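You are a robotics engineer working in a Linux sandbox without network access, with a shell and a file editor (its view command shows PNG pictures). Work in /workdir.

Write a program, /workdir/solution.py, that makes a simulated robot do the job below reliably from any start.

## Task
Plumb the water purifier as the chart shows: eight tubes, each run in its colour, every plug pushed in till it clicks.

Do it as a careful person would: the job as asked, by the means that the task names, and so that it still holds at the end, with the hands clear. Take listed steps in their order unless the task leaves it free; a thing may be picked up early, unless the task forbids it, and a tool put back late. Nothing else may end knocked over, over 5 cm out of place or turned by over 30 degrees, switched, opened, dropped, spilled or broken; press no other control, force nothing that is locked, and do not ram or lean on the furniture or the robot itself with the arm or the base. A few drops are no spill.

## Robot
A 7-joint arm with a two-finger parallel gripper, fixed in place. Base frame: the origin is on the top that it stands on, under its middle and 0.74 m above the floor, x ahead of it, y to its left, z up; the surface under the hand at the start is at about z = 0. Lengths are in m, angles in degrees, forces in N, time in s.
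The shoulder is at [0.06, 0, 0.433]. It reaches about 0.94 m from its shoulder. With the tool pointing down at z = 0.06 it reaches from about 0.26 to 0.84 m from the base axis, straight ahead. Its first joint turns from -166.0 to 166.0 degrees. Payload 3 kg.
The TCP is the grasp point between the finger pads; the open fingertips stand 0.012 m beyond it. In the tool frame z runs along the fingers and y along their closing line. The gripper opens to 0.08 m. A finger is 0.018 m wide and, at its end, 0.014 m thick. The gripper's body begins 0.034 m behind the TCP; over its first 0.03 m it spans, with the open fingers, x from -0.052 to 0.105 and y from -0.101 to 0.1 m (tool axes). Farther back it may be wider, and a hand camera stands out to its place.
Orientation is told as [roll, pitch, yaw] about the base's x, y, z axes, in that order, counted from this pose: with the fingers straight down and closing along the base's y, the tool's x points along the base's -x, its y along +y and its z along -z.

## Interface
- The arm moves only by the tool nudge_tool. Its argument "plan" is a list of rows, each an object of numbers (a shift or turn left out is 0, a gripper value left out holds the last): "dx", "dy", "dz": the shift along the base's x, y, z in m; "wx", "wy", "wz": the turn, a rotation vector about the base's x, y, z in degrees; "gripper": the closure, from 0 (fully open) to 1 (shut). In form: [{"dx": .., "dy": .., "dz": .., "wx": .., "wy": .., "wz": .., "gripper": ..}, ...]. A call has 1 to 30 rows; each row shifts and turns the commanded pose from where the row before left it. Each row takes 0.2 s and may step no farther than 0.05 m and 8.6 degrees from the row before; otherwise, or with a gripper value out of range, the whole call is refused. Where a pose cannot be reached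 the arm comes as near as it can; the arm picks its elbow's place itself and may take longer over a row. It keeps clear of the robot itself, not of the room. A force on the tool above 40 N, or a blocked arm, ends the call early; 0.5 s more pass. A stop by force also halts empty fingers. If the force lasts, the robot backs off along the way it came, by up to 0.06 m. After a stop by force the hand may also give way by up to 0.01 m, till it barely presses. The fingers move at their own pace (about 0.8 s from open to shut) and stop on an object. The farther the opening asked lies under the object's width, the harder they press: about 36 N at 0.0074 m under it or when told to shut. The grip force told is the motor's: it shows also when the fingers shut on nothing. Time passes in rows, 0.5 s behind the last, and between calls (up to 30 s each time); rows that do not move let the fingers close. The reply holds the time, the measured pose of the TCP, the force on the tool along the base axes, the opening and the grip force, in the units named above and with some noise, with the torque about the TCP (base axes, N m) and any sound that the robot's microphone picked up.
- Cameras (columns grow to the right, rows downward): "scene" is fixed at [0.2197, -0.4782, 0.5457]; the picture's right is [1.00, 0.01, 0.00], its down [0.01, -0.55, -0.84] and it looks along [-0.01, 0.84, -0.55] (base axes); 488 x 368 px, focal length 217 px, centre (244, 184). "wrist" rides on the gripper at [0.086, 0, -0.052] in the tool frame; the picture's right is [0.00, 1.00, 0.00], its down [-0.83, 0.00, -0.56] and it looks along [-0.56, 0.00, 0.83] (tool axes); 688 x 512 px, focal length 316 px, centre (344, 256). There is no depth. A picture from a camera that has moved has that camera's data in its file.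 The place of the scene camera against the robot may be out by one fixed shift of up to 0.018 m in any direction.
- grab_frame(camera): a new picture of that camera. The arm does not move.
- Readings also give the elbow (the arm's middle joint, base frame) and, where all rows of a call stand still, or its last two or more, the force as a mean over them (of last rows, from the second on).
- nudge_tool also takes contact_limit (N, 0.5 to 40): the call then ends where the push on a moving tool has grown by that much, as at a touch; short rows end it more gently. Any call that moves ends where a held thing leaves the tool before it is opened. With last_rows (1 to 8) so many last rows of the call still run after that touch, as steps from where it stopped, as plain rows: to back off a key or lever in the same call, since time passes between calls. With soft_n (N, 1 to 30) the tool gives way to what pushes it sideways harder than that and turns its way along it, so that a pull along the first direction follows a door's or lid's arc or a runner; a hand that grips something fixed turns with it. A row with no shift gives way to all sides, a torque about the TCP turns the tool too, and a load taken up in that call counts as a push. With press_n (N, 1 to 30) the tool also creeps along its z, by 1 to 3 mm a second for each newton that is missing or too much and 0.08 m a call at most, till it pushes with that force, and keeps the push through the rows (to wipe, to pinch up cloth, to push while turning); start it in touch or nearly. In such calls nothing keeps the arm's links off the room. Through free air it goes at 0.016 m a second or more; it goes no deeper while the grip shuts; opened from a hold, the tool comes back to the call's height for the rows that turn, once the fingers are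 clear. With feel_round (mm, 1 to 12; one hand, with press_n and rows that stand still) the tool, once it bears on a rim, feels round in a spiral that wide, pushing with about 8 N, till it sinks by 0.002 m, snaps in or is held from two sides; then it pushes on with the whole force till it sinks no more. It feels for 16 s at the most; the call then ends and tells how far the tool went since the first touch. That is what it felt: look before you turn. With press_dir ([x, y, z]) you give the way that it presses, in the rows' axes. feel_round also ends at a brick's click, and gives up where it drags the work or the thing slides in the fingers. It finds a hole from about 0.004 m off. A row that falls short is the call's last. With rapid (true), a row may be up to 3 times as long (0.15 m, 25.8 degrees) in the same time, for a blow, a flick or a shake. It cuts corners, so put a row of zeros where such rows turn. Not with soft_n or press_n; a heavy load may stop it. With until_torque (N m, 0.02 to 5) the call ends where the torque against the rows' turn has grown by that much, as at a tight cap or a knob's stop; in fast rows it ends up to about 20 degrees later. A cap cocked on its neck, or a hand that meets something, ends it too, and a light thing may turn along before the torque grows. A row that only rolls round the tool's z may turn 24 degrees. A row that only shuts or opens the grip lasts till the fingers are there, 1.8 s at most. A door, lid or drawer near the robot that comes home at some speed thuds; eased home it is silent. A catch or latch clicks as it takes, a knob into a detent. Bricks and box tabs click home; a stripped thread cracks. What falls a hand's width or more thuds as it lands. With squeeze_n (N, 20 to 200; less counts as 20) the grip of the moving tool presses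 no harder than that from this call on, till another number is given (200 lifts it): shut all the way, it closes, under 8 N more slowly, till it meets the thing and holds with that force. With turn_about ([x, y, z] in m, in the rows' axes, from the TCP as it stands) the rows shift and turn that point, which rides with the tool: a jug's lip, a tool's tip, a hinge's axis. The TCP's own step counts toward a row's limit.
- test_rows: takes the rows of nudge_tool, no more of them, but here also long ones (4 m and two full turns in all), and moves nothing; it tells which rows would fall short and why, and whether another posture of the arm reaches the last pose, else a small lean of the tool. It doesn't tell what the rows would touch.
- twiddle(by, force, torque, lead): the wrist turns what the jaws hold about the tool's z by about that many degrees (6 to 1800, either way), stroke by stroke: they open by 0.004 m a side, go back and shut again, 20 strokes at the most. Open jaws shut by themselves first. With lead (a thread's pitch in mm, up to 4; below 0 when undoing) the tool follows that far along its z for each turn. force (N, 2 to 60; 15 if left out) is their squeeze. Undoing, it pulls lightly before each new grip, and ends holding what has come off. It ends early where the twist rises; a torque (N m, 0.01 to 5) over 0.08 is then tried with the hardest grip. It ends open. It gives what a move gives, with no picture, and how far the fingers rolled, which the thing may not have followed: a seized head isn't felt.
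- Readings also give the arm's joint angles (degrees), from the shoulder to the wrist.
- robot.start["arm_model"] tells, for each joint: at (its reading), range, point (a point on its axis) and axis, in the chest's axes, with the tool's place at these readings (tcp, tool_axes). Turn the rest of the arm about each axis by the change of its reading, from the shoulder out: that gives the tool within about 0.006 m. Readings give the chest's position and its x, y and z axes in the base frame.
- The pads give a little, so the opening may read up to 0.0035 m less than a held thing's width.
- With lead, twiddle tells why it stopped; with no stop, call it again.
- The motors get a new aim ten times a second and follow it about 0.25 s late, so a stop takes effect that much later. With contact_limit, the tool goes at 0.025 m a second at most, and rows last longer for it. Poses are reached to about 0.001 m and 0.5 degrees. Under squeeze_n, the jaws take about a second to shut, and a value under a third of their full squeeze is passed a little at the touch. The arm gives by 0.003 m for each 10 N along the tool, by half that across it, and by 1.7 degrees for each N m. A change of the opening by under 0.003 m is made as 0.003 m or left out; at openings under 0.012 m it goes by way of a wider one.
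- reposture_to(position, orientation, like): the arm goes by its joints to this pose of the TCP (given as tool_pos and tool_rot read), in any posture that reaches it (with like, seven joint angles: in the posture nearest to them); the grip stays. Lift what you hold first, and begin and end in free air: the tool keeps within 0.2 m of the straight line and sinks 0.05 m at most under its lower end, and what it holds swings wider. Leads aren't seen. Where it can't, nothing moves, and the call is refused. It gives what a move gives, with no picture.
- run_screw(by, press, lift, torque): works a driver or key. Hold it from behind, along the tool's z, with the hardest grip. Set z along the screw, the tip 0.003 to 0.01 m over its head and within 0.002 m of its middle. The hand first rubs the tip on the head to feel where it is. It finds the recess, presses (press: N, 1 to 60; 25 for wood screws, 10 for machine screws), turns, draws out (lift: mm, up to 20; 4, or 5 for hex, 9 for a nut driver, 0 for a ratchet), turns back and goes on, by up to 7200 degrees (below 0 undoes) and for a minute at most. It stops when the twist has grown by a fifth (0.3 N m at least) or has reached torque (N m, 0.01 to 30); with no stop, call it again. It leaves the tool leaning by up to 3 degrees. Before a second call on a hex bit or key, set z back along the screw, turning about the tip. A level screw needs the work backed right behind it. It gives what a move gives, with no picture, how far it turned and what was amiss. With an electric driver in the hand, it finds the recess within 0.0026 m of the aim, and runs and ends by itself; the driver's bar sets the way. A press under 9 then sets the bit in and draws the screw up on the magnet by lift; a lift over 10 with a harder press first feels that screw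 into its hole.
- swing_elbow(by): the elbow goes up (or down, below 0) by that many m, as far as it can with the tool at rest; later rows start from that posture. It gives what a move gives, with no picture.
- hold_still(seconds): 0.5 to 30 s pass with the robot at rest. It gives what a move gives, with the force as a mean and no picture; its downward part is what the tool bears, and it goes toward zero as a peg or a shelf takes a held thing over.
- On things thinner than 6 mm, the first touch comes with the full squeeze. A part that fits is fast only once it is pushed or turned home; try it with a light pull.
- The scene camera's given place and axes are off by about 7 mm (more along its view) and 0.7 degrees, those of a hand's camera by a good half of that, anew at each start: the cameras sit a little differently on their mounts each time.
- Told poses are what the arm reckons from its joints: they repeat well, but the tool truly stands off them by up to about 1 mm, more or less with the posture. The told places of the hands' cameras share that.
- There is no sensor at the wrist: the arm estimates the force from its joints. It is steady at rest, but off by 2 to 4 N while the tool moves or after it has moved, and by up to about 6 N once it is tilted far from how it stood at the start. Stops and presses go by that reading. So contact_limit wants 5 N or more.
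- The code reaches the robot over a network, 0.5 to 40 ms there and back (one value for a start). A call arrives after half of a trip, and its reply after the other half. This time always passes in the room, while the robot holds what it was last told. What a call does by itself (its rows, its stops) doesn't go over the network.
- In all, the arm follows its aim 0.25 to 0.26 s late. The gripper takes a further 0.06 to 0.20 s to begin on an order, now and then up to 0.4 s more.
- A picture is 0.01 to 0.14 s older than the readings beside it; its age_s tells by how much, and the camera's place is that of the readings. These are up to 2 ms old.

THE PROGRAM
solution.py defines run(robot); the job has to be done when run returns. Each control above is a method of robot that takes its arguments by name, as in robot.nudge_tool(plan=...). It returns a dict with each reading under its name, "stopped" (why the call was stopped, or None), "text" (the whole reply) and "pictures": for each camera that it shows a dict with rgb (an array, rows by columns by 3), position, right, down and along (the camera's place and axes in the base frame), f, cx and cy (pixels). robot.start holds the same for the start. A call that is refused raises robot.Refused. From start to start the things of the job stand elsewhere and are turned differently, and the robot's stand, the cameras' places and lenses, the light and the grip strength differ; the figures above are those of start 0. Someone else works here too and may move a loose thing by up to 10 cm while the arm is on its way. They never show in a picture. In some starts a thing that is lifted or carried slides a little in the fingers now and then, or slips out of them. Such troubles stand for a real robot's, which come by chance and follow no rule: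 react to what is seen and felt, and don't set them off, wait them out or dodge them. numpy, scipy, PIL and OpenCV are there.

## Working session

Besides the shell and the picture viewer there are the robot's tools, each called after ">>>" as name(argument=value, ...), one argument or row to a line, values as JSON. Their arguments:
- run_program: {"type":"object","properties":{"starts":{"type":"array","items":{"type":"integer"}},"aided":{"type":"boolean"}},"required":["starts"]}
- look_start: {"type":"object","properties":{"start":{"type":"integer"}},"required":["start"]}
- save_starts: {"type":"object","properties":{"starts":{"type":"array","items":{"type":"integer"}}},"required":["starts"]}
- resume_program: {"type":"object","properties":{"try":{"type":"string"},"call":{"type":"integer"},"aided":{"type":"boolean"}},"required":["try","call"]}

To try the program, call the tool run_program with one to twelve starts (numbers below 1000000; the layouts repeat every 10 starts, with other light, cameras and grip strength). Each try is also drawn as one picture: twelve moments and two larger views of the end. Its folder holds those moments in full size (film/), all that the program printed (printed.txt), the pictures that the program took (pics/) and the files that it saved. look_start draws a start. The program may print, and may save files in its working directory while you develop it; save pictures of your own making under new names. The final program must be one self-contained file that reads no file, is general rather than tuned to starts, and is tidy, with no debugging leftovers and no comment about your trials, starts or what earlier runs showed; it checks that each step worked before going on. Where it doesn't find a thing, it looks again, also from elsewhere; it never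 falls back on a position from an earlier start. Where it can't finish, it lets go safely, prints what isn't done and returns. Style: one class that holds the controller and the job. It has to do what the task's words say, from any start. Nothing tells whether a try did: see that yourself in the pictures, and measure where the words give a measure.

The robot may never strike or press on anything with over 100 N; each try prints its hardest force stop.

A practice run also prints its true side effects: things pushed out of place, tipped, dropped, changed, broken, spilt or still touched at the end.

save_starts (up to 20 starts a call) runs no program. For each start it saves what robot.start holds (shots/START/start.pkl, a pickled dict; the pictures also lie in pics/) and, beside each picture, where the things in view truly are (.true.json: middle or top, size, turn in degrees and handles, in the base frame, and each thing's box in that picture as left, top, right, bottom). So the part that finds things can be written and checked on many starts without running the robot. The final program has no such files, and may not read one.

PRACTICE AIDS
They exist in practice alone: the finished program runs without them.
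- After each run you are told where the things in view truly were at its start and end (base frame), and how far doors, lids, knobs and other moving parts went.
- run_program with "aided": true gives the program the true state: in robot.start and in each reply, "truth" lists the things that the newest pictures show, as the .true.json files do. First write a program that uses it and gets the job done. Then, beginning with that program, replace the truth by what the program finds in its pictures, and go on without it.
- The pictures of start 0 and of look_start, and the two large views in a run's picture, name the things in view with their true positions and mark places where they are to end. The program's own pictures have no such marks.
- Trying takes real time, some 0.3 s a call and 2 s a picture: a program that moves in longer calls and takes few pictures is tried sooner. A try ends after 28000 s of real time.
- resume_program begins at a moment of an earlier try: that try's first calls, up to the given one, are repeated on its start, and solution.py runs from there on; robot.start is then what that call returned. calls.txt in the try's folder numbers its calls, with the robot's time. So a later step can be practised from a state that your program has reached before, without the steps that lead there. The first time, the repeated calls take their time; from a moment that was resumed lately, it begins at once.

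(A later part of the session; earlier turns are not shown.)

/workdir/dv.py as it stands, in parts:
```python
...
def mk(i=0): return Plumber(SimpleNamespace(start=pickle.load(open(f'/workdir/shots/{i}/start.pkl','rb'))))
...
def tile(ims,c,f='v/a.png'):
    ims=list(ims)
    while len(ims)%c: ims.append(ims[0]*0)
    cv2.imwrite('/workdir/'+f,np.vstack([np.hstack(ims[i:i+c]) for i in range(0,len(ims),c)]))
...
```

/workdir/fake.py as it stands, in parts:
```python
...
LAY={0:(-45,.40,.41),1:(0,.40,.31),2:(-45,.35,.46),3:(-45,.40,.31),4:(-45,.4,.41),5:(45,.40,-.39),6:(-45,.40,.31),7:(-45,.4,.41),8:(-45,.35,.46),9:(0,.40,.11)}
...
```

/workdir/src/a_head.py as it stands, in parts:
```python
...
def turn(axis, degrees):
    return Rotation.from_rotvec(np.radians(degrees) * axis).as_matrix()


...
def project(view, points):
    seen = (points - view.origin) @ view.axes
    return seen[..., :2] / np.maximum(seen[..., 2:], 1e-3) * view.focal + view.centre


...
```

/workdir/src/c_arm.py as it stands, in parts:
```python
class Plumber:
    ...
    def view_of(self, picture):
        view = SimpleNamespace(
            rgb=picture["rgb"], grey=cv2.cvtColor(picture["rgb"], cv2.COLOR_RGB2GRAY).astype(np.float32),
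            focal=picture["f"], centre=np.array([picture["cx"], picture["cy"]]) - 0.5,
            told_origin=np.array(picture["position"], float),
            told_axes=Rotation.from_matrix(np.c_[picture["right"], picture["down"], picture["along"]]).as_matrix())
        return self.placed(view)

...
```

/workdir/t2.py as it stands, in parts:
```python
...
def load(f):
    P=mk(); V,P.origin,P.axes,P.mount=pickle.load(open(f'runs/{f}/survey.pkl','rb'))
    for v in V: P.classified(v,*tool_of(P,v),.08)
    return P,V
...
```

```bash
cd /workdir && ls; ls runs 2>/dev/null | tail -20; cat lg.py tr.py mo.py st.py mkx.py; cat src/z_exp.py
```

```text
dv.py
fake.py
kin.py
kin2.py
lg.py
lib0.py
lib1.py
mk.sh
mkx.py
mo.py
mont.py
old
pics
pk.py
plotk.py
pm.py
ports.py
runs
sc.py
shots
solution.py
src
st.py
start0
t1.py
t10.py
t11.py
t12.py
t13.py
t2.py
t3.py
t4.py
t5.py
t5b.py
t6.py
t7.py
t8.py
t9.py
t_kin.py
t_kin2.py
t_kin3.py
t_kin4.py
t_rows.py
tr.py
tri.py
v
x1.py
x2.py
x3.py
021_start43
021_start55
021_start59
022_start29
022_start31
022_start33
022_start55
023_start33
024_start33
025_start33
026_start33
027_start33
028_start33
029_start70
029_start71
029_start72
029_start73
029_start75
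029_start76
029_start79
import sys,re,glob
# compact log: lg.py RUN [a:b] [x]
N=lambda l:[float(x) for x in re.findall(r'-?\d+\.?\d*(?:e-?\d+)?',l)]
for d in sorted(glob.glob('/workdir/runs/'+sys.argv[1])):
    out=[]; cur=None; ref=0; tail=[]
    for l in open(d+'/log.txt'):
        l=l.strip(); w=l.split()
        if not w: continue
        if w[0]=='==': cur=[f"{w[-1]} {w[1][:3]}{w[2][0]}{w[3]}"+(f" n{w[5]}" if w[5]!='16' else '')+(f" c{w[7]}" if float(w[7])<15 else '')+(f" l{w[9]}" if float(w[9])<.75 else '')]; out.append(cur)
        elif w[0]=='refused': ref+=1
        elif w[0] in('search','study','frame','down'): pass
        elif cur is None: tail.append(l[:120])
        elif w[0]=='relook': m=N(l); cur.append('@%.0f,%.0f,%.0f,%.0f°'%(m[0]*1e3,m[1]*1e3,m[2]*1e3,(m[3]+180)%360-180))
        elif w[0]=='grasp': float(w[1])>.5 and cur.append(f'g{w[1]}/{w[4]}/{w[6]}')
        elif w[0]=='bring': cur.append(('H' if float(w[3])>.35 else 'L' if float(w[3])<.11 else 'h'+w[3])+(f'r{w[1]}' if w[1]!='0' else ''))
        elif w[0]=='sight': m=N(re.findall(r'\[([^\]]*)\]',l)[2]); cur.append('S%.0f,%.0f,%.0f'%(m[0],m[2],m[4]))
        elif w[0]=='enter': cur.append('e' if float(w[3])>4.5 else 'x')
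        elif w[0]=='push': cur.append('OK' if w[1]=='True' else f"no({w[2]},{w[3]},{N(l.split('[')[1])[0]})")
        elif w[0] in('PARK','MOVE'): m=N(l); cur.append('%s %.0f,%.0f,%.0f,%.0f° st%.0f g%s to %.0f,%.0f '%('PARK '+w[1][:3] if w[0]=='PARK' else 'MOVE',m[0]*1e3,m[1]*1e3,m[2]*1e3,(m[3]+180)%360-180,m[5]*1e3,m[6],m[7]*1e3,m[8]*1e3)+' '.join(map('%g'.__mod__,m[9:])))
        elif len(cur)<25 and cur[-1]!=(t:='|'+l.replace('TROUBLE','T')[:60]): cur.append(t)
    print('#####',d.split('/')[-1],'steps',len(out),'refused',ref,*tail[-6:])
    a,b=(map(int,sys.argv[2].split(':')) if len(sys.argv)>2 else (0,99)); prev=None; k=0
    for c in out[a:b]:
        s=' '.join(c)
        if len(sys.argv)>3 and re.fullmatch(r'\d+ \S+ @\S+ (g\S+ )?\S+ S\S+ e OK',s): print(c[0].split()[1],end=' '); continue
        if prev==s.split(' ',1)[1]: print('"',end=''); continue
        prev=s.split(' ',1)[1]; print(s)
    print()
import sys,re,ast,glob,numpy as np,pickle
from dv import *
d=glob.glob('runs/'+sys.argv[1])[0]; a,b=int(sys.argv[2]),int(sys.argv[3])
fs=glob.glob(d+'/survey*.pkl'); st=pickle.load(open(fs[0],'rb'))[1] if fs else dict(origin=np.zeros(3),axes=np.eye(3))
for l in open(d+'/trace.txt'):
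    n=int(l.split()[0])
    if a<=n<=b:
        h,t=l.split('=>'); t=ast.literal_eval(t.strip()); D={x.split(':')[0]:x.split(':',1)[1] for x in t if ':' in x}
        g=lambda k:np.array(ast.literal_eval(D[k].strip()))
        R=st['axes'].T@Rotation.from_euler('xyz',g('tool_rot'),degrees=True).as_matrix(); e=Rotation.from_matrix(R).as_euler('ZYX',degrees=True)*[1,-1,1]
        arg=eval(h[h.index('{'):].strip()); s=''
        if 'plan' in arg:
            k,r=arg['plan']; s=f"{(k*np.array([r.get(x,0) for x in ('dx','dy','dz')])@st['axes']*1000).round(1)}"+(f" cl{arg['contact_limit']}" if 'contact_limit' in arg else '')+(' g%.2f'%r['gripper'] if 'gripper' in r else '')
        else: s='like'+str(np.round(arg['like']).astype(int))
        print(n,re.sub(' +',' ',f"{s} > {((g('tool_pos')-st['origin'])@st['axes']*1000).round(1)} {e.round(0)} F{(g('force')@st['axes']).round(0)} {g('joint angles').round().astype(int) if len(sys.argv)>4 else ''}"),*[x[:40] for x in t if x.startswith(('stopp','heard','row'))])
# top-down mosaic of surveys: mo.py RUN n1 n2 ... 
from dv import *
def mosaic(P,V,pl,s=700,lines=True):
    xs=np.arange(.03,-.47,-1/s); ys=np.arange(.7,-.7,-1/s)
    G=np.stack(np.meshgrid(xs,ys,indexing='ij'),-1); G=np.concatenate([G,np.full(G.shape[:2]+(1,),.008)],-1)
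    best=np.full(G.shape[:2],9.); im=np.zeros(G.shape[:2]+(3,),np.uint8)
    for v in V:
        p,R=tool_of(P,v); P.classified(v,p,R,.08)
        uv=project(v,G).astype(np.float32); ok=np.isfinite(cv2.remap(v.maps['table'],uv[...,0],uv[...,1],0,borderValue=np.nan))
        d=np.where(ok,np.linalg.norm((G-v.origin)[...,:2]*[.5,1],axis=-1),9); m=d<best; best[m]=d[m]
        im[m]=cv2.remap(v.rgb[...,::-1].copy(),uv[...,0],uv[...,1],1)[m]
    f=lambda Q:np.c_[(.7-Q[:,1])*s,(.03-Q[:,0])*s].round().astype(np.int32)
    for k,p in enumerate(pl):
        if lines and p.course is not None: cv2.polylines(im,[f(p.course)],False,(255,0,255),1)
        a=f(np.array([p.centre+TIP*p.axis])); cv2.putText(im,str(p.port) if p.port is not None else 'o',tuple(a[0].tolist()),0,.4,(255,255,0),1)
    return im
if __name__=='__main__':
    ims=[]; run=None
    for a in sys.argv[1:]:
        if '_' in a: run=a; continue
        if a=='-': LN=False; continue
        fs=sorted(glob.glob(f'/workdir/runs/{run}/survey_*.pkl')); f=min(fs,key=lambda f:abs(int(f[-8:-4])-int(a)))
        P,(V,pl)=rd(f); im=mosaic(P,V,pl,lines=globals().get('LN',True)); cv2.putText(im,run[-2:]+':'+f[-8:-4],(5,20),0,.6,(255,255,255),2); ims.append(im)
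    tile(ims,2 if len(ims)>3 else 1)
import sys,glob,re,ast
for d in sorted(glob.glob('/workdir/runs/'+sys.argv[1])):
  for l in open(d+'/trace.txt'):
    if 'stopped' in l and ('contact_limit' not in l or ": 12}" in l):
        D={x.split(':')[0]:x.split(':',1)[1] for x in ast.literal_eval(l.split('=>')[1].strip()) if ':' in x}
        print(d[-2:],*l.split()[:2],D['tool_pos'],D['tool_rot'],D['force'],re.sub(r'\.\d','',D['joint angles']),re.search("stopped[^']*",l)[0][:70])
# mkx.py RUN CALL STEPS [exp.py]: build a solution that goes on from a saved survey
import sys,glob,pickle,base64,os
from dv import *
run,call,steps=sys.argv[1:4]
f=min(glob.glob(f'/workdir/runs/{run}/survey_*.pkl'),key=lambda f:abs(int(f[-8:-4])-int(call)))
_,st=pickle.load(open(f,'rb')); st.pop('last'); start=pickle.load(open(f"/workdir/shots/{int(run.split('start')[-1])%10}/start.pkl",'rb'))
start={k:start[k] for k in ('arm_model','chest position','chest axes')}
src=''.join(open(x).read() for x in sorted(glob.glob('/workdir/src/[a-m]_*.py')))+open('/workdir/src/z_dev.py').read()
src+=f'''
STEPS={steps}
import pickle,base64
ST,START=pickle.loads(base64.b64decode({base64.b64encode(pickle.dumps((st,start)))!r}))
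def resume(P): P.plumb()
{open(sys.argv[4]).read() if len(sys.argv)>4 else ''}
def run(robot):
    import time
    np.set_printoptions(precision=3, suppress=True, linewidth=200)
    C=Counter(robot); C.start=START; C.n={int(f[-8:-4])}; P=Plumber(C); P.__dict__.update(ST); P.last=C.hold_still(seconds=.5)
    try: resume(P)
    except Exception:
        import traceback; traceback.print_exc(file=LOG); LOG.flush(); print('CRASH')
    print('END', len(P.plugged), P.last['t'], round(time.process_time()))
'''
open('/workdir/solution.py','w').write(src); print(f)

def run(robot):
    import pickle
    np.set_printoptions(precision=3, suppress=True, linewidth=200)
    P = Plumber(robot); P.axes = turn(Z, 45); P.origin = P.axes @ [0.4, -0.39, 0]; P.side = -1
    home = P.place, P.tool, P.joints; out = []; rng = np.random.default_rng(1)
    while len(out) < 220:
        p = rng.uniform([-.17, .1, .05], [-.05, .42, .22]); R = aim(rng.uniform(-40, 60), rng.uniform(-25, 25))
        if P.hand_clearance(p, R, .08) < .03: continue
        q, c = P.solve(p, R, P.joints + rng.normal(size=(12, 7)) * 15, 30)
        ok = np.nonzero(c < 6)[0]
        if not len(ok) or np.linalg.norm(p - P.place) > .15: continue
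        k = rng.choice(ok); q0 = P.joints; p0 = P.place
        if P.strays(q[k]) > .05: continue
        r = P.reposture(p, R, q[k]); out.append((r, q0, q[k], p0, p, R, P.joints))
    pickle.dump(out, open('rep.pkl', 'wb')); print(sum(o[0] for o in out))
```

```bash
cd /workdir && python lg.py '029_start7[16]'; tail -5 runs/029_start71/log.txt; grep -n -m5 -B6 TROUBLE2 runs/029_start71/log.txt | cut -c1-200 | head -40
```

```text
##### 029_start71 steps 5 refused 0
37 blu-15 PARK blu -72,-248,8,-30° st8 g0.6 to -65,-470 0.6 0.38 1
88 blu-15 @-91,-357,7,-19° |T no way was found to move the tube |T2 the arm found no way along the row
"149 blu-15 @-91,-357,8,-20° |T no way was found to move the tube |T2 the arm found no way along the row
178 blu-15 @-91,-357,8,-19° |T no way was found to move the tube |T2 the arm found no way along the row

##### 029_start76 steps 7 refused 0
39 blu-15 PARK blu -104,-236,8,-43° st44 g1.1 to -65,-420 0.3 0.36 1
87 blu-12 c0 PARK blu -76,-373,9,3° st62 g2.8 to -90,-450 0.5 0.35 1
133 blu-15 @-128,222,8,33° H S20,-8,1 e no(-0.4,12.0,-13.7) OK
209 blu=12 @-50,-244,7,31° L S22,-8,2 e OK
260 blu-11 c1 PARK bla -76,-60,9,51° st71 g1.3 to -90,210 0.4 0.34 1 |T something was under the hand
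287 blu-14 c7 PARK bla -79,-55,12,56° st116 g1.9 to -90,210 0.4 0.32 1
338 blu-11 c0 PARK yel -175,-173,10,-168° st116 g2.1 to -90,430 0.5 0.32 1 |T2 the arm found no way along the row

TROUBLE2 the arm found no way along the row
TROUBLE2 the arm found no way along the row
TROUBLE2 the arm found no way along the row
TROUBLE2 the arm found no way along the row
TROUBLE2 the arm found no way along the row
7-== blue -> 15 found 16 cert 40 like 1.0 t 39.2 call 37
8-PARK blue [ -0.072  -0.248   0.008 330.437  -0.962] st 0.008 g 0.6 to [-0.065 -0.47 ] c 0.6 top 0.38 1
9-down [-0.   0.3  0.7] False
10-== blue -> 15 found 16 cert 41 like 1.0 t 124.4 call 88
11-relook [ -0.091  -0.357   0.007 340.946  -0.357] [-0.3 -0.7  0.8  0.5  1. ] 0.97
12-TROUBLE no way was found to move the tube
13:TROUBLE2 the arm found no way along the row
14-== blue -> 15 found 16 cert 41 like 1.0 t 163.5 call 120
15-relook [ -0.091  -0.357   0.007 340.855  -0.009] [-0.2  0.2  1.3  1.1  0.4] 0.96
16-TROUBLE no way was found to move the tube
17:TROUBLE2 the arm found no way along the row
18-== blue -> 15 found 16 cert 41 like 1.0 t 196.7 call 149
19-relook [ -0.091  -0.357   0.008 340.096  -0.552] [-0.1 -0.3  0.8  1.1  0.9] 0.96
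20-TROUBLE no way was found to move the tube
21:TROUBLE2 the arm found no way along the row
22-== blue -> 15 found 16 cert 40 like 1.0 t 229.2 call 178
23-relook [ -0.091  -0.357   0.008 340.726   0.656] [-0.1 -0.4  0.5  0.8 -0.1] 0.96
24-TROUBLE no way was found to move the tube
25:TROUBLE2 the arm found no way along the row
26:TROUBLE2 the arm found no way along the row
```

```bash
cd /workdir && python tr.py 029_start71 70 125 j | cut -c1-210; echo; python tr.py 029_start71 178 215 j | cut -c1-210
```

```text
70 [0. 0. 0.] g0.65 > [ -72.8 -469.7 19.7] [ 0. 15. 0.] F[ 1. -1. 0.] [ 45 63 -45 152 136 52 -120]
71 [ 0. 0. 20.] > [ -72.9 -469.6 40.6] [ 0. 15. 0.] F[ 2. -0. -1.] [ 46 59 -48 154 133 51 -119]
72 [ 0. 0. 20.] > [ -72.6 -469.4 60.1] [ 0. 15. 0.] F[ 0. -1. -1.] [ 48 56 -52 156 130 50 -118]
73 like[ 70 69 -68 160 107 64 -91] > [ -72.1 -469.2 119.7] [0. 3. 0.] F[-1. -0. -1.] [ 69 66 -68 160 106 61 -92]
74 like[ 98 67 -89 165 64 78 -59] > [-109.9 -376.1 210.3] [ 0. -22. 0.] F[-0. 0. -0.] [ 98 64 -90 165 63 76 -58]
75 [0. 0. 0.] g0.00 > [-109.7 -376. 210.2] [ 0. -22. -0.] F[-0. 0. -0.] [ 98 64 -90 165 62 76 -58]
77 like[120 76 -88 159 66 104 -38] > [-139.9 -221. 210. ] [ -0. -35. -0.] F[-1. -2. -1.] [120 72 -88 159 64 101 -36]
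79 like[140 18 -99 160 41 51 3] > [-110.3 -117.5 210.2] [ -0. -22. -0.] F[-1. -1. 0.] [138 20 -98 159 43 53 1]
81 like[110 19 -62 144 46 65 12] > [-139.7 -5.9 210.3] [ 0. -35. -0.] F[ 1. -2. 0.] [110 19 -62 144 45 65 12]
83 like[112 29 -56 130 51 60 20] > [-110.4 105.2 209.5] [ 0. -22. -0.] F[ 2. -1. 1.] [108 27 -53 130 48 58 21]
85 like[104 49 -51 100 64 85 27] > [-139.9 247.4 210.3] [ -0. -35. -0.] F[ 1. -0. 1.] [101 46 -47 101 61 82 28]
87 like[103 65 -58 77 70 86 37] > [-109.9 349.9 209.6] [ -0. -22. -0.] F[ 0. -1. -1.] [102 64 -56 76 68 84 38]
89 like[111 46 -52 109 56 63 34] > [-109. 233.1 194.7] [ -5. -15. -2.] F[-0. -0. -1.] [108 43 -49 109 53 61 35]
90 like[108 33 -56 134 60 63 19] > [-108.5 58.3 172.8] [-13. -27. -3.] F[-0. 0. -1.] [106 31 -54 135 58 61 20]
91 like[114 25 -67 159 64 42 6] > [-108.1 -117.1 150.1] [-20. -17. -2.] F[ 0. 1. -0.] [112 22 -65 160 62 39 8]
92 like[ 91 27 -61 169 89 28 -30] > [-107.7 -292.2 127.6] [-27. -6. -1.] F[-1. 1. -1.] [ 92 28 -62 169 89 29 -30]
93 like[ 87 38 -56 169 126 27 -61] > [-107.3 -350.2 120.2] [-29. 10. -0.] F[-1. 0. 0.] [ 86 38 -56 169 126 27 -61]
94 like[110 72 -38 166 154 44 -42] > [-107.2 -350.3 65.9] [-29. 22. 0.] F[-1. 0. 0.] [108 71 -39 166 154 43 -43]
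96 [0. 0. 0.] g0.00 > [-107.3 -350.5 66. ] [-29. 22. 0.] F[-1. 0. 0.] [108 71 -39 166 154 43 -43]
97 [ 0. 0. 20.] > [-107.5 -350.8 86.4] [-29. 22. 0.] F[-0. -0. -0.] [110 68 -43 169 150 43 -43]
98 [ 0. 0. 20.] > [-107.7 -350. 98.2] [-29. 22. 0.] F[-1. -1. -0.] [112 66 -45 170 148 42 -42]
99 [ 0. 0. 101.8] > [-107.6 -350.1 98.1] [-29. 22. 0.] F[-1. -0. 0.] [112 66 -45 170 148 42 -42]
100 [-32.4 581. 181.9] > [-107.8 -347.8 98.9] [-29. 22. 0.] F[-1. -1. 1.] [112 66 -45 170 148 42 -42]
101 like[115 42 -71 169 91 47 -20] > [-113.4 -242.4 131.9] [-24. -8. -1.] F[ 1. 0. -2.] [113 39 -70 169 89 44 -20]
102 like[113 37 -76 163 71 58 -10] > [-116.4 -190. 148.8] [-22. -23. -2.] F[-1. -0. -1.] [112 34 -75 163 69 56 -9]
103 like[122 16 -69 146 46 51 27] > [-128.3 20.6 214.6] [-11. -22. -2.] F[ 0. -1. -1.] [119 14 -65 147 43 50 29]
104 like[120 22 -54 127 33 48 45] > [-137.4 178.2 263.7] [-3. -7. -1.] F[-0. -0. 0.] [123 24 -58 127 36 50 43]
105 like[114 27 -50 116 36 56 43] > [-139.7 231.5 279.6] [ -0. -10. -0.] F[ 2. 0. -1.] [113 27 -49 116 36 56 44]
106 like[104 53 -50 86 57 75 39] > [-119.5 331.9 233.4] [ 0. -18. -0.] F[ 1. -0. -1.] [102 51 -46 86 53 73 40]
107 like[ 98 69 -56 65 70 87 42] > [-109.5 382.2 209.8] [ -0. -22. -0.] F[ 0. -2. 1.] [ 96 67 -52 65 66 85 43]
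109 like[107 49 -54 104 66 86 24] > [-139.6 230.7 210.5] [ 0. -35. 0.] F[1. 0. 1.] [104 47 -51 104 63 83 25]
111 like[106 31 -50 124 49 61 24] > [-109.5 143.7 210.6] [ 0. -22. 0.] F[ 1. 1. -0.] [103 29 -46 124 47 59 24]
113 like[113 25 -63 140 51 69 11] > [-140. 22. 209.9] [ 0. -35. 0.] F[ 2. 0. -1.] [110 22 -60 140 48 67 12]
115 like[137 23 -96 159 46 54 0] > [-110. -116. 209.8] [ 0. -22. 0.] F[-1. 1. 0.] [137 24 -96 159 47 55 -1]
117 like[117 72 -88 160 63 99 -41] > [-140. -248.4 210. ] [ 0. -35. -0.] F[1. 1. 0.] [117 68 -88 160 61 96 -39]
119 like[102 70 -89 165 65 81 -57] > [-110.1 -360. 210.7] [ 0. -22. 0.] F[ 2. -0. -1.] [102 68 -90 165 64 80 -57]
121 like[ 93 51 -73 168 86 55 -40] > [-107.6 -353. 137.9] [-24. -11. -2.] F[-1. -1. 1.] [ 92 48 -73 168 84 52 -40]
122 like[100 52 -59 171 124 41 -48] > [-107.1 -350.9 120.1] [-29. 10. 0.] F[-2. 1. -1.] [ 99 50 -59 171 124 39 -49]
123 like[110 72 -38 166 154 44 -42] > [-107.5 -350.6 65.2] [-29. 22. 0.] F[-0. -0. 2.] [108 71 -39 166 154 43 -43]
125 [0. 0. 0.] g0.00 > [-107.5 -350.6 65.3] [-29. 22. -0.] F[-0. -0. 2.] [108 71 -39 166 154 43 -43]

179 like[ 90 43 -72 168 82 47 -40] > [-107.7 -354.6 138.3] [-24. -11. -2.] F[-0. -1. 0.] [ 88 40 -72 168 80 45 -39]
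180 like[ 94 45 -58 170 124 34 -54] > [-107.3 -350.4 120. ] [-29. 10. 0.] F[ 1. 2. -0.] [ 93 44 -58 170 125 33 -55]
181 like[115 76 -37 167 154 47 -34] > [-107.1 -350. 65.4] [-29. 22. -0.] F[-0. 0. 1.] [113 75 -38 167 153 46 -37]
183 [0. 0. 0.] g0.00 > [-107.2 -350.1 65.5] [-29. 22. -0.] F[-0. 0. 1.] [113 75 -38 167 153 46 -37]
184 [ 0. 0. 20.] > [-107.3 -350.1 86.4] [-29. 22. -0.] F[-1. -1. 0.] [115 72 -41 170 150 45 -36]
185 [ 0. 0. 20.] > [-107.4 -350. 100.8] [-29. 22. -0.] F[-2. 1. -1.] [117 70 -44 172 147 45 -36]
186 [ 0. 0. 99.2] > [-107.3 -350. 100.7] [-29. 22. -0.] F[-2. 1. -1.] [117 70 -44 172 148 45 -36]
187 [-32.7 580.9 179.3] > [-107.6 -348. 101.7] [-29. 22. -0.] F[-2. 1. -0.] [117 69 -44 172 147 44 -36]
188 [ 0. 0. 98.3] > [-107.5 -348.1 101.7] [-29. 22. -0.] F[-2. 1. -0.] [117 69 -44 172 147 44 -36]
189 [-32.5 579. 178.3] > [-107.6 -348.1 101.7] [-29. 22. -0.] F[-2. 1. -0.] [117 69 -44 172 147 44 -36]
190 [ 0. 0. 98.3] > [-107.6 -348.1 101.7] [-29. 22. -0.] F[-2. 1. -0.] [117 69 -44 172 147 44 -36]
191 [-32.4 579. 178.3] > [-107.6 -348.1 101.7] [-29. 22. -0.] F[-2. 1. -0.] [117 69 -44 172 147 44 -36]
192 [ 0. 0. 98.3] > [-107.6 -348.1 101.7] [-29. 22. -0.] F[-2. 1. -0.] [117 69 -44 172 147 44 -36]
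193 [-32.4 579. 178.3] > [-107.6 -348.1 101.7] [-29. 22. -0.] F[-2. 1. -0.] [117 69 -44 172 147 44 -36]
194 [ 0. 0. 98.3] > [-107.6 -348.1 101.7] [-29. 22. -0.] F[-2. 1. -0.] [117 69 -44 172 147 44 -36]
195 [-32.4 579. 178.3] > [-107.6 -348.1 101.7] [-29. 22. -0.] F[-2. 1. -0.] [117 69 -44 172 147 44 -36]
196 [ 0. 0. 98.3] > [-107.6 -348.1 101.7] [-29. 22. -0.] F[-2. 1. -0.] [117 69 -44 172 147 44 -36]
197 [-32.4 579. 178.3] > [-107.6 -348.1 101.7] [-29. 22. -0.] F[-2. 1. -0.] [117 69 -44 172 147 44 -36]
198 [ 0. 0. 98.3] > [-107.6 -348.1 101.7] [-29. 22. -0.] F[-2. 1. -0.] [117 69 -44 172 147 44 -36]
199 [-32.4 579. 178.3] > [-107.6 -348.1 101.7] [-29. 22. -0.] F[-2. 1. -0.] [117 69 -44 172 147 44 -36]
200 [ 0. 0. 98.3] > [-107.6 -348.1 101.7] [-29. 22. -0.] F[-2. 1. -0.] [117 69 -44 172 147 44 -36]
201 [-32.4 579. 178.3] > [-107.6 -348.1 101.7] [-29. 22. -0.] F[-2. 1. -0.] [117 69 -44 172 147 44 -36]
202 [ 0. 0. 98.3] > [-107.6 -348.1 101.7] [-29. 22. -0.] F[-2. 1. -0.] [117 69 -44 172 147 44 -36]
203 [-32.4 579. 178.3] > [-107.6 -348.1 101.7] [-29. 22. -0.] F[-2. 1. -0.] [117 69 -44 172 147 44 -36]
204 [ 0. 0. 98.3] > [-107.6 -348.1 101.7] [-29. 22. -0.] F[-2. 1. -0.] [117 69 -44 172 147 44 -36]
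205 [-32.4 579. 178.3] > [-107.6 -348.1 101.7] [-29. 22. -0.] F[-2. 1. -0.] [117 69 -44 172 147 44 -36]
206 [ 0. 0. 98.3] > [-107.6 -348.1 101.7] [-29. 22. -0.] F[-2. 1. -0.] [117 69 -44 172 147 44 -36]
207 [-32.4 579. 178.3] > [-107.6 -348.1 101.7] [-29. 22. -0.] F[-2. 1. -0.] [117 69 -44 172 147 44 -36]
208 [ 0. 0. 98.3] > [-107.6 -348.1 101.7] [-29. 22. -0.] F[-2. 1. -0.] [117 69 -44 172 147 44 -36]
209 [-32.4 579. 178.3] > [-107.6 -348.1 101.7] [-29. 22. -0.] F[-2. 1. -0.] [117 69 -44 172 147 44 -36]
210 [ 0. 0. 98.3] > [-107.6 -348.1 101.7] [-29. 22. -0.] F[-2. 1. -0.] [117 69 -44 172 147 44 -36]
211 [-32.4 579. 178.3] > [-107.6 -348.1 101.7] [-29. 22. -0.] F[-2. 1. -0.] [117 69 -44 172 147 44 -36]
212 [ 0. 0. 98.3] > [-107.6 -348.1 101.7] [-29. 22. -0.] F[-2. 1. -0.] [117 69 -44 172 147 44 -36]
213 [-32.4 579. 178.3] > [-107.6 -348.1 101.7] [-29. 22. -0.] F[-2. 1. -0.] [117 69 -44 172 147 44 -36]
214 [ 0. 0. 98.3] > [-107.6 -348.1 101.7] [-29. 22. -0.] F[-2. 1. -0.] [117 69 -44 172 147 44 -36]
215 [-32.4 579. 178.3] > [-107.6 -348.1 101.7] [-29. 22. -0.] F[-2. 1. -0.] [117 69 -44 172 147 44 -36]
```

```bash
cd /workdir && python tr.py 029_start76 338 380 j | cut -c1-210; cat dv.py; cat fake.py
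```

```text
339 like[ 64 55 -74 159 75 63 -49] > [ -95.1 -203.5 142.4] [ 13. -18. 1.] F[-1. -2. -2.] [ 64 53 -74 160 74 61 -48]
340 like[ 70 56 -68 157 83 58 -47] > [ -89. -147.6 120.6] [ 17. -12. 0.] F[ 1. -1. -3.] [ 68 53 -67 157 82 55 -46]
341 like[ 69 57 -63 157 101 49 -56] > [ -68.9 -148. 105.1] [17. -0. -0.] F[ 0. 1. -2.] [ 67 54 -62 157 100 46 -56]
342 [0. 0. 0.] g0.84 > [ -68.9 -148. 105. ] [17. -0. -0.] F[ 0. 1. -2.] [ 67 54 -62 157 100 46 -56]
343 [ 0.2 0.1 -19.9] > [ -68.8 -148. 84.8] [16. -0. -0.] F[ 1. -1. 1.] [ 64 56 -57 155 104 46 -58]
344 [ 0.1 0.1 -29.7] cl7 > [ -69.5 -148.2 55.7] [16. -0. -0.] F[ 1. -0. -1.] [ 61 61 -52 152 109 47 -60]
345 [0. 0. 0.] g1.00 > [ -68.7 -148. 55.5] [16. 0. -0.] F[ 0. -1. -2.] [ 61 61 -52 152 110 47 -60]
346 [ 0. -0. 39.6] cl12 > [ -68.1 -147.9 94.6] [17. -0. 0.] F[ 1. -1. -2.] [ 65 55 -59 156 102 46 -58]
347 [ -0.6 -20.1 35.5] cl12 > [ -68.7 -167.6 130. ] [16. -0. 0.] F[ 0. -3. -2.] [ 69 51 -68 161 96 47 -57]
348 [ 0. -20.4 35.2] cl12 > [ -68.5 -188.5 165.6] [ 16. -12. -0.] F[ 0. -2. -3.] [ 68 50 -79 159 72 57 -49]
349 [-32.7 0.6 37.8] cl12 > [-101.4 -187.7 203.3] [ 17. -24. 0.] F[ 1. -1. -2.] [ 74 51 -88 159 55 70 -41]
350 [-32.3 -0.3 38.3] cl12 > [-133.2 -187.6 241.8] [ 16. -36. -0.] F[ 0. -1. -3.] [ 77 52 -94 157 44 84 -37]
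351 [-33. -0.4 38. ] cl12 > [-166.4 -188.7 279.5] [ 16. -48. 0.] F[ 0. -1. -5.] [ 79 51 -98 155 34 97 -35]
352 [-32.3 0.8 38.5] cl12 > [-199.5 -187.5 318.1] [ 17. -48. 0.] F[ 1. -0. -3.] [ 91 56 -109 158 31 104 -36]
353 [ 0.8 43.6 -0.1] cl12 > [-197.9 -143.8 317.9] [ 28. -36. -0.] F[ 1. -0. -2.] [ 106 63 -113 160 38 101 -37]
354 [-0.8 44.1 0.1] cl12 > [-199.8 -99.7 318.2] [ 40. -36. 0.] F[ 0. 0. -1.] [ 109 62 -109 155 38 100 -39]
355 [ 1.1 44.1 -0.2] cl12 > [-197.8 -55.2 318. ] [ 52. -36. 0.] F[ 0. -2. -4.] [ 111 60 -104 149 37 98 -42]
356 [-0.9 43.8 -0. ] cl12 > [-199.1 -12. 317.5] [ 64. -36. -0.] F[ 1. -1. -1.] [ 112 59 -100 143 36 96 -46]
357 [ 0.4 44.8 0.5] cl12 > [-198.2 33.4 318.4] [ 76. -36. 0.] F[-0. 0. -2.] [112 57 -96 137 34 93 -50]
358 [-0.5 43.4 -0.4] cl12 > [-199.3 76.8 317.5] [ 88. -36. -0.] F[-1. 1. -2.] [111 57 -92 131 32 90 -54]
359 [ 0.6 44.2 0.5] cl12 > [-198.7 120.5 318.2] [ 99. -36. -0.] F[-0. -1. 1.] [109 57 -89 126 30 87 -60]
360 [ 0. 44.7 -0.2] cl12 > [-198.2 165.4 318.4] [112. -24. 0.] F[-0. -0. -0.] [111 53 -89 127 35 76 -69]
361 [-0.4 43.9 -0.4] cl12 > [-198.5 208.6 317.9] [124. -12. -0.] F[-1. -1. -1.] [111 47 -88 127 41 65 -80]
362 [-0.1 44.9 0.1] cl12 > [-198.5 254.2 317.6] [136. -0. 0.] F[ 0. -1. -1.] [103 39 -81 123 46 60 -94]
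363 like[105 47 -85 123 53 65 -98] > [-198.4 254. 318.8] [136. -0. 0.] F[ 0. -1. -3.] [104 43 -83 123 50 62 -96]
364 [-0.3 43.6 -0.8] cl12 > [-198.8 296.8 317. ] [147. 0. -0.] F[ 0. 0. -2.] [ 96 43 -76 115 48 62 -104]
365 [ 0.1 44.9 1. ] cl12 > [-198.9 341.9 317.9] [160. -0. -0.] F[ 0. -2. -3.] [ 88 45 -69 105 47 65 -112]
366 [ 0.2 44. 0.1] cl12 > [-198.2 385.8 317.6] [171. -0. 0.] F[-0. -0. -2.] [ 80 48 -64 94 46 68 -120]
367 [-0.4 44.2 0.4] cl12 > [-198.9 429.8 318.5] [-177. 0. 0.] F[-1. -2. -0.] [ 72 52 -58 81 45 72 -128]
368 [ 0.2 0.2 -31.5] cl12 > [-198.2 430.2 287.3] [-177. -0. 0.] F[ 1. -1. -2.] [ 72 55 -57 82 47 69 -129]
369 [ -0.4 -0.2 -31.3] cl12 > [-199.1 430.3 255.4] [-177. -0. 0.] F[-1. -2. -3.] [ 71 56 -55 83 48 66 -130]
370 [ 0.5 -20.3 -40.7] cl12 > [-198.6 410. 215.2] [-177. 0. 0.] F[-0. -0. -2.] [ 73 58 -54 88 51 61 -133]
371 [ -0.1 -20. -41.8] cl12 > [-199.1 389.9 174. ] [-177. -0. 0.] F[-0. -2. -2.] [ 74 59 -52 93 54 56 -136]
372 [ 0.4 -19.9 -41.9] cl12 > [-198.2 370.2 132.3] [-177. -0. -0.] F[-1. -1. -1.] [ 74 60 -49 97 57 52 -139]
373 [ -0.4 29.7 -41.2] cl12 > [-198.4 399.6 90.8] [-177. 0. -0.] F[ 3. -2. -1.] [ 68 67 -45 86 57 52 -136]
374 [ -0.2 30.3 -40.8] cl12 > [-199.3 429.7 49.8] [-177. 0. -0.] F[ 0. -1. -0.] [ 63 76 -44 74 57 53 -132]
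375 [ 0.6 0.1 -29.8] cl12 > [-199.2 430.2 21.3] [-176. -0. 0.] F[-0. 1. 3.] [ 61 79 -42 70 57 52 -130]
376 [0. 0. 0.] g0.65 > [-198.4 429.8 20. ] [-176. -0. 0.] F[-1. 0. -0.] [ 61 79 -42 70 57 52 -130]
377 [ 0. 0. 20.] > [-198.4 429.8 40. ] [-176. -0. 0.] F[-0. -2. -0.] [ 63 78 -44 72 58 53 -131]
378 [ 0. 0. 20.] > [-198.2 429.8 59.9] [-176. -0. 0.] F[-0. -0. -1.] [ 64 75 -45 74 57 54 -132]
379 [ 0. 0. 20.] > [-198.6 429.5 80.1] [-176. -0. 0.] F[ 2. -1. -2.] [ 65 72 -45 76 56 55 -132]
380 [ 0. 0. 20.] > [-198. 429.8 99.7] [-176. -0. 0.] F[-0. -1. -4.] [ 65 70 -46 78 55 56 -132]
import sys,pickle,glob,json,numpy as np,time,os
np.set_printoptions(precision=3,suppress=True,linewidth=220)
for f in sorted(glob.glob('/workdir/src/[a-m]_*.py')): exec(compile(open(f).read(),f,'exec')) if os.path.basename(f)<'c' else None
exec(compile(''.join(open(f).read() for f in sorted(glob.glob('/workdir/src/[c-m]_*.py'))),'cls','exec'))
def pic(run,n):
    d=glob.glob('/workdir/runs/'+run)[0]; p=json.load(open(f'{d}/pics/{n:03d}_wrist.json')); p['rgb']=cv2.imread(f'{d}/pics/{n:03d}_wrist.png')[...,::-1].copy(); return p
def mk(i=0): return Plumber(SimpleNamespace(start=pickle.load(open(f'/workdir/shots/{i}/start.pkl','rb'))))
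Plumber.note=lambda s,*a:print(*a)
def rd(f):
    d=os.path.dirname(f); data,st=pickle.load(open(f,'rb')); P=mk(int(d.split('start')[-1])%10); P.__dict__.update(st); n=int(f[-8:-4])
    fs=glob.glob(d+'/pics/*_wrist.json'); pos=np.array([json.load(open(x))['position'] for x in fs]); num=np.array([int(x.split('/')[-1].split('_')[0]) for x in fs])
    V=data[0] if isinstance(data[0],list) else [data[0]]
    for v in V:
        x=fs[(np.linalg.norm(pos-v.told_origin,axis=1)+1e-9*abs(num-n*1.13)).argmin()][:-4]+'png'
        v.rgb=cv2.imread(x)[...,::-1].copy(); v.grey=cv2.cvtColor(v.rgb,cv2.COLOR_RGB2GRAY).astype(np.float32)
    return P,data
def tool_of(P,v):
    R=v.told_axes@np.c_[Y,unit(np.array([-.83,0,-.56])),unit(SIGHT)].T
    return (v.told_origin-R@CAMERA-P.origin)@P.axes, P.axes.T@R
def tile(ims,c,f='v/a.png'):
    ims=list(ims)
    while len(ims)%c: ims.append(ims[0]*0)
    cv2.imwrite('/workdir/'+f,np.vstack([np.hstack(ims[i:i+c]) for i in range(0,len(ims),c)]))
def at_call(P,d,n):
    import ast
    for l in open(glob.glob('/workdir/runs/'+d)[0]+'/trace.txt'):
        if int(l.split()[0])<=n: last=l
    D={x.split(':')[0]:x.split(':',1)[1] for x in ast.literal_eval(last.split('=>')[1].strip()) if ':' in x}
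    P.last={k:ast.literal_eval(D[k].strip()) for k in ('tool_pos','tool_rot','joint angles','force','grip_width')}
from dv import *
import dv
LAY={0:(-45,.40,.41),1:(0,.40,.31),2:(-45,.35,.46),3:(-45,.40,.31),4:(-45,.4,.41),5:(45,.40,-.39),6:(-45,.40,.31),7:(-45,.4,.41),8:(-45,.35,.46),9:(0,.40,.11)}
class Fake:
    class Refused(Exception): pass
    def __init__(s,i,lay=None):
        s.start=pickle.load(open(f'/workdir/shots/{i}/start.pkl','rb')); s.K=Plumber(s); s.q=s.K.joints; s.p=s.K.place; s.R=s.K.tool; s.n=0
        y,d,c=lay or LAY[i]; s.A=turn(Z,y); s.o=s.A@[d,c,0]; s.T=Plumber(s); s.T.axes,s.T.origin=s.A,s.o; s.minclear=1; s.log=[]; s.tp,s.tR=s.p,s.R
    def rep(s):
        t,R,_,_=s.K.forward(s.q[None]); s.n+=1; s.tp,s.tR=t[0],R[0]
        return {'stopped':None,'text':'','tool_pos':t[0],'tool_rot':Rotation.from_matrix(R[0]@DOWN).as_euler('xyz',degrees=True),'joint angles':s.q,'force':[0,0,0],'t':s.n}
    def mv(s,q):
        t,R,_,_=s.K.forward(s.q+(q-s.q)*np.linspace(0,1,6)[:,None])
        c=min(s.T.hand_clearance((a-s.o)@s.A,s.A.T@r,.04) for a,r in zip(t,R)); s.minclear=min(s.minclear,c); s.q=q
    def nudge_tool(s,plan,**k):
        for r in plan:
            s.p=s.p+[r.get(a,0) for a in('dx','dy','dz')]; s.R=turn(np.array([r.get(a,0) for a in('wx','wy','wz')]),1)@s.R
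            s.mv(s.K.solve(s.p,s.R,[s.q],10)[0][0])
        return s.rep()
    def reposture_to(s,position,orientation,like):
        s.p=np.array(position); s.R=Rotation.from_euler('xyz',orientation,degrees=True).as_matrix()@DOWN; s.mv(np.array(like)); s.log.append(like); return s.rep()
    def grab_frame(s,camera):
        R=s.tR; return {'pictures':{'wrist':dict(rgb=np.zeros((8,8,3),np.uint8),f=316.,cx=344,cy=256,position=s.tp+R@CAMERA,right=R@Y,down=R@unit(np.array([-.83,0,-.56])),along=R@unit(SIGHT))}}
def setup(i,lay=None,k0=6):
    F=Fake(i,lay); P=Plumber(F)
    dv.find_row=lambda v:(3,F.o+F.A@port_place(k0),bearing(F.A[:,0]))
    def fr(view,e,reach):
        T=(port_place(np.arange(16))@F.A.T+F.o-P.origin)@P.axes; j=np.linalg.norm(T-e,axis=1).argmin(); uv=project(view,T[j])
        return T[j] if np.linalg.norm(T[j]-e)<reach and 20<uv[0]<668 and 20<uv[1]<340 else None
    dv.find_ring=fr
    return F,P
if __name__=='__main__':
  for i,lay in [(i,None) for i in (0,1,2,3,5,6,9)]+[(5,(45,.4,-.31)),(5,(0,.4,-.31)),(5,(45,.35,-.46)),(9,(0,.35,.21))]:
    for k0 in (4,11):
        F,P=setup(i,lay,k0); t=time.time(); L=[]; lk=P.look; P.look=lambda:(L.append(1),lk())[1]
        try:
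            P.spot_purifier(); P.take_side(); P.calibrate(); n=len(L); V=P.survey_views(np.linspace(.36,-.36,5))
            print(i,lay,k0,'cal views',n,'surv',len(V),'calls',F.n,'clear %.3f'%F.minclear,'err',np.linalg.norm(P.origin-F.o).round(4),'%.1fs'%(time.time()-t))
        except Trouble as e: print(i,lay,k0,e)
```

```bash
cd /workdir && cat > t14.py <<'E'
from dv import *
from fake import LAY
ims=[]
for i in (0,1,2,3,5,9):
    P=mk(i); y,d,c=LAY[i]; P.axes=turn(Z,y); P.origin=P.axes@[d,c,0]
    st=pickle.load(open(f'shots/{i}/start.pkl','rb')); s=300
    xs=np.arange(.3,-.9,-1/s); ys=np.arange(.8,-.8,-1/s)
    G=np.stack(np.meshgrid(xs,ys,indexing='ij'),-1); G=np.concatenate([G,np.zeros(G.shape[:2]+(1,))],-1)
    im=np.zeros(G.shape[:2]+(3,),np.uint8)
    for cam in ('scene','wrist'):
        v=P.view_of(st['pictures'][cam]); uv=project(v,G).astype(np.float32)
        o=cv2.remap(v.rgb[...,::-1].copy(),uv[...,0],uv[...,1],1); m=(o.sum(-1)>0)&((im.sum(-1)==0)); im[m]=o[m]
    for x in (0,-.2,-.4,-.6): cv2.line(im,(0,int((.3-x)*s)),(20,int((.3-x)*s)),(0,0,255),2)
    cv2.circle(im,(int((.8+c)*s),int((.3+d)*s)),4,(255,0,255),-1); cv2.putText(im,str(i),(30,20),0,.7,(255,255,255),2); ims.append(im)
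tile(ims,3)
E
python t14.py
```

```text
(no output)
```

View /workdir/v/a.png

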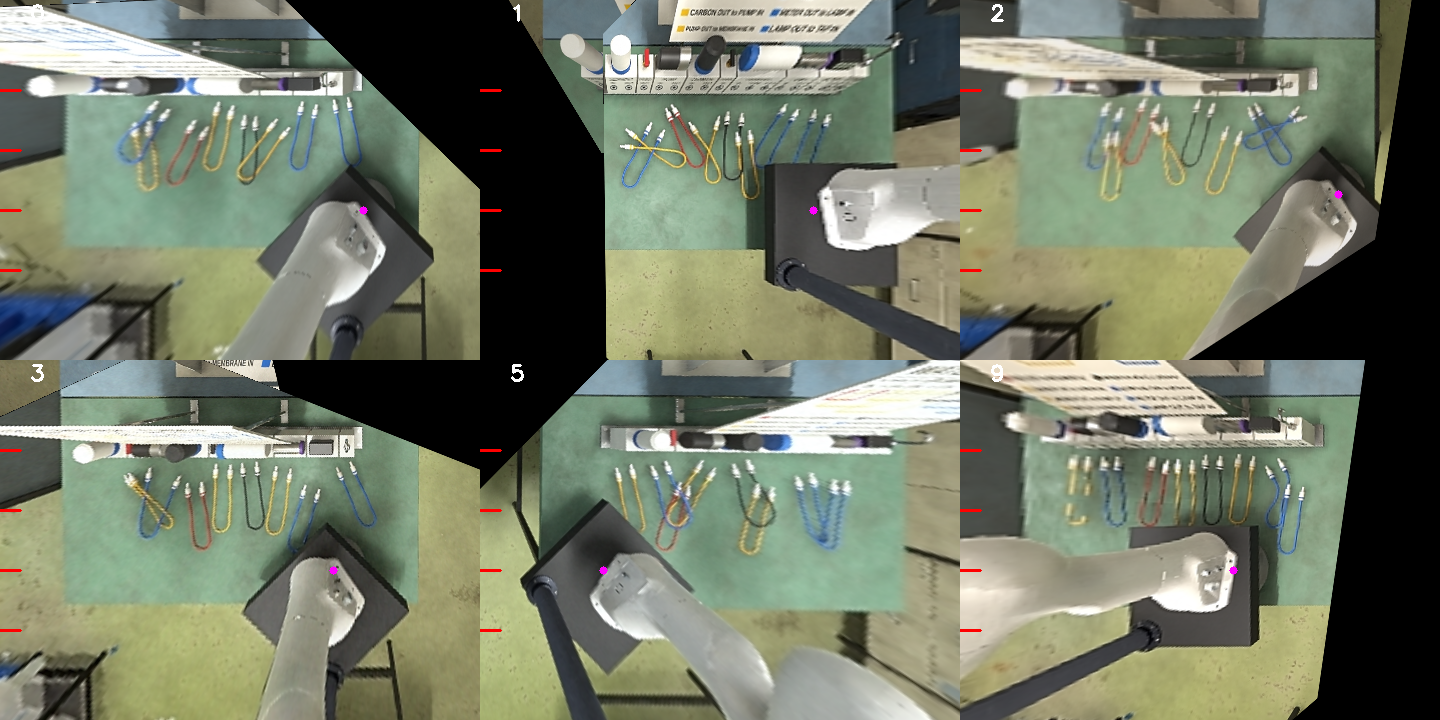

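```bash
cd /workdir && python tr.py 029_start73 342 349 | cut -c1-200; echo; python tr.py 029_start79 952 958 | cut -c1-200; for c in 1092 1436 1735; do echo; python tr.py 029_start75 $((c-2)) $((c+2)) | cut -c1-200; done; grep -h '^down' runs/029*/log.txt | awk '{print $NF}' | sort | uniq -c
```

```text
342 [0. 0. 0.] g0.84 > [-167.9 -417.6 62.8] [14. -0. 0.] F[-0. 0. 1.] 
343 [ 0.1 -0.3 -20.1] > [-168. -417.9 42.7] [14. -0. 0.] F[-0. 1. -0.] 
344 [ 0.2 0.1 -30. ] cl7 > [-167.5 -417.6 12.7] [14. -0. 0.] F[1. 3. 3.] 
345 [0. 0. 0.] g1.00 > [-168. -417.8 13. ] [14. -0. 0.] F[-0. 1. 0.]  stopped in row 1: the force on the tool 
346 [0. 0. 0.] g0.68 > [-167.2 -417.2 13.9] [14. -0. 0.] F[ 0. 0. -0.] 
347 [ 0. 0. 20.] > [-167.8 -417. 33.6] [14. 0. 0.] F[ 0. 1. -0.] 
348 [ 0. 0. 20.] > [-167.5 -417.2 53.5] [14. 0. 0.] F[ 0. 0. -0.] 
349 like[ 18 49 -60 164 68 40 -82] > [-167.5 -417.2 120.6] [ 14. -24. 0.] F[-1. 0. -1.] 

952 [0. 0. 0.] g0.84 > [-91.5 -59.2 62.6] [-7. -0. 0.] F[-2. -1. 1.] 
953 [ -0.1 0.5 -19.7] > [-91.8 -58.6 43.2] [-6. 0. -0.] F[-0. 0. 1.] 
954 [ 0.2 -0.1 -30.3] cl7 > [-91.8 -58.2 12.7] [-6. 0. -0.] F[ 1. -1. 2.] 
955 [0. 0. 0.] g1.00 > [-91.5 -57.4 12.9] [-6. 0. 0.] F[-1. 1. -0.]  stopped in row 1: the force on the tool 
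956 [-0.1 -1.3 49.8] cl12 > [-91.6 -59.1 62.7] [ -7. -12. -0.] F[-1. 1. 1.] 
957 [-0. 0.4 49.9] cl12 > [-91.7 -58.7 112.2] [ -7. -24. 0.] F[-1. 0. -0.] 
958 [-16.6 14.7 0.4] cl12 > [-108.8 -44. 113.1] [ 4. -24. 0.] F[-1. 1. 0.] 

1090 [ 0.4 -20.8 -35.4] cl12 > [-72.6 369.3 86.5] [-0. -0. 0.] F[-0. 1. 1.] 
1091 [ -0.4 -19.3 -36.5] cl12 > [-73.3 350.7 49.3] [0. 0. 0.] F[-0. 2. -0.] 
1092 [ 0.3 -0.7 -29.3] cl12 > [-73.1 349.7 27.8] [0. 0. 0.] F[-1. 0. 1.]  stopped in row 1: the force on the tool 
1093 [0. 0. 0.] g0.68 > [-73.1 349.6 27.9] [0. 0. 0.] F[-0. 1. 0.] 
1094 [ 0. 0. 20.] > [-72.8 349.5 47.7] [0. 0. 0.] F[-1. 1. -0.] 

1434 [ -0.4 32.2 -43.7] cl12 > [-157.8 232.1 92.8] [-32. -12. -0.] F[ 1. 1. -1.] 
1435 [ -0.1 31.8 -42.8] cl12 > [-157.9 263.8 50.4] [-33. 0. 0.] F[-1. 1. 0.] 
1436 [ 0. 0.2 -30.4] cl12 > [-157.3 264.3 23.5] [-32. 0. -0.] F[1. 2. 4.]  stopped in row 1: the force on the tool 
1437 [0. 0. 0.] g0.68 > [-156.9 265.3 23.9] [-32. -0. 0.] F[5. 4. 5.] 
1438 [ 0. 0. 20.] > [-158.2 263.4 42.2] [-32. -0. -0.] F[ 2. 1. -0.] 

1733 [ -0.4 -7.3 -39. ] cl12 > [-167.8 193.2 89.2] [ 3. -24. -0.] F[1. 1. 0.] 
1734 [ 0.1 -5.6 -39.2] cl12 > [-167.8 187.8 50.1] [ 4. -12. -0.] F[1. 2. 0.] 
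1735 [ 0.1 -0.3 -30.1] cl12 > [-167.8 187.7 23.9] [ 4. -0. 0.] F[0. 1. 5.]  stopped in row 2: the force on the tool 
1736 [0. 0. 0.] g0.68 > [-167.9 188.1 25.1] [ 4. -0. 0.] F[1. 3. 1.] 
1737 [ 0. 0. 20.] > [-167.9 187.5 42.2] [ 4. -1. 0.] F[0. 2. 1.] 
    154 False
     10 True
```

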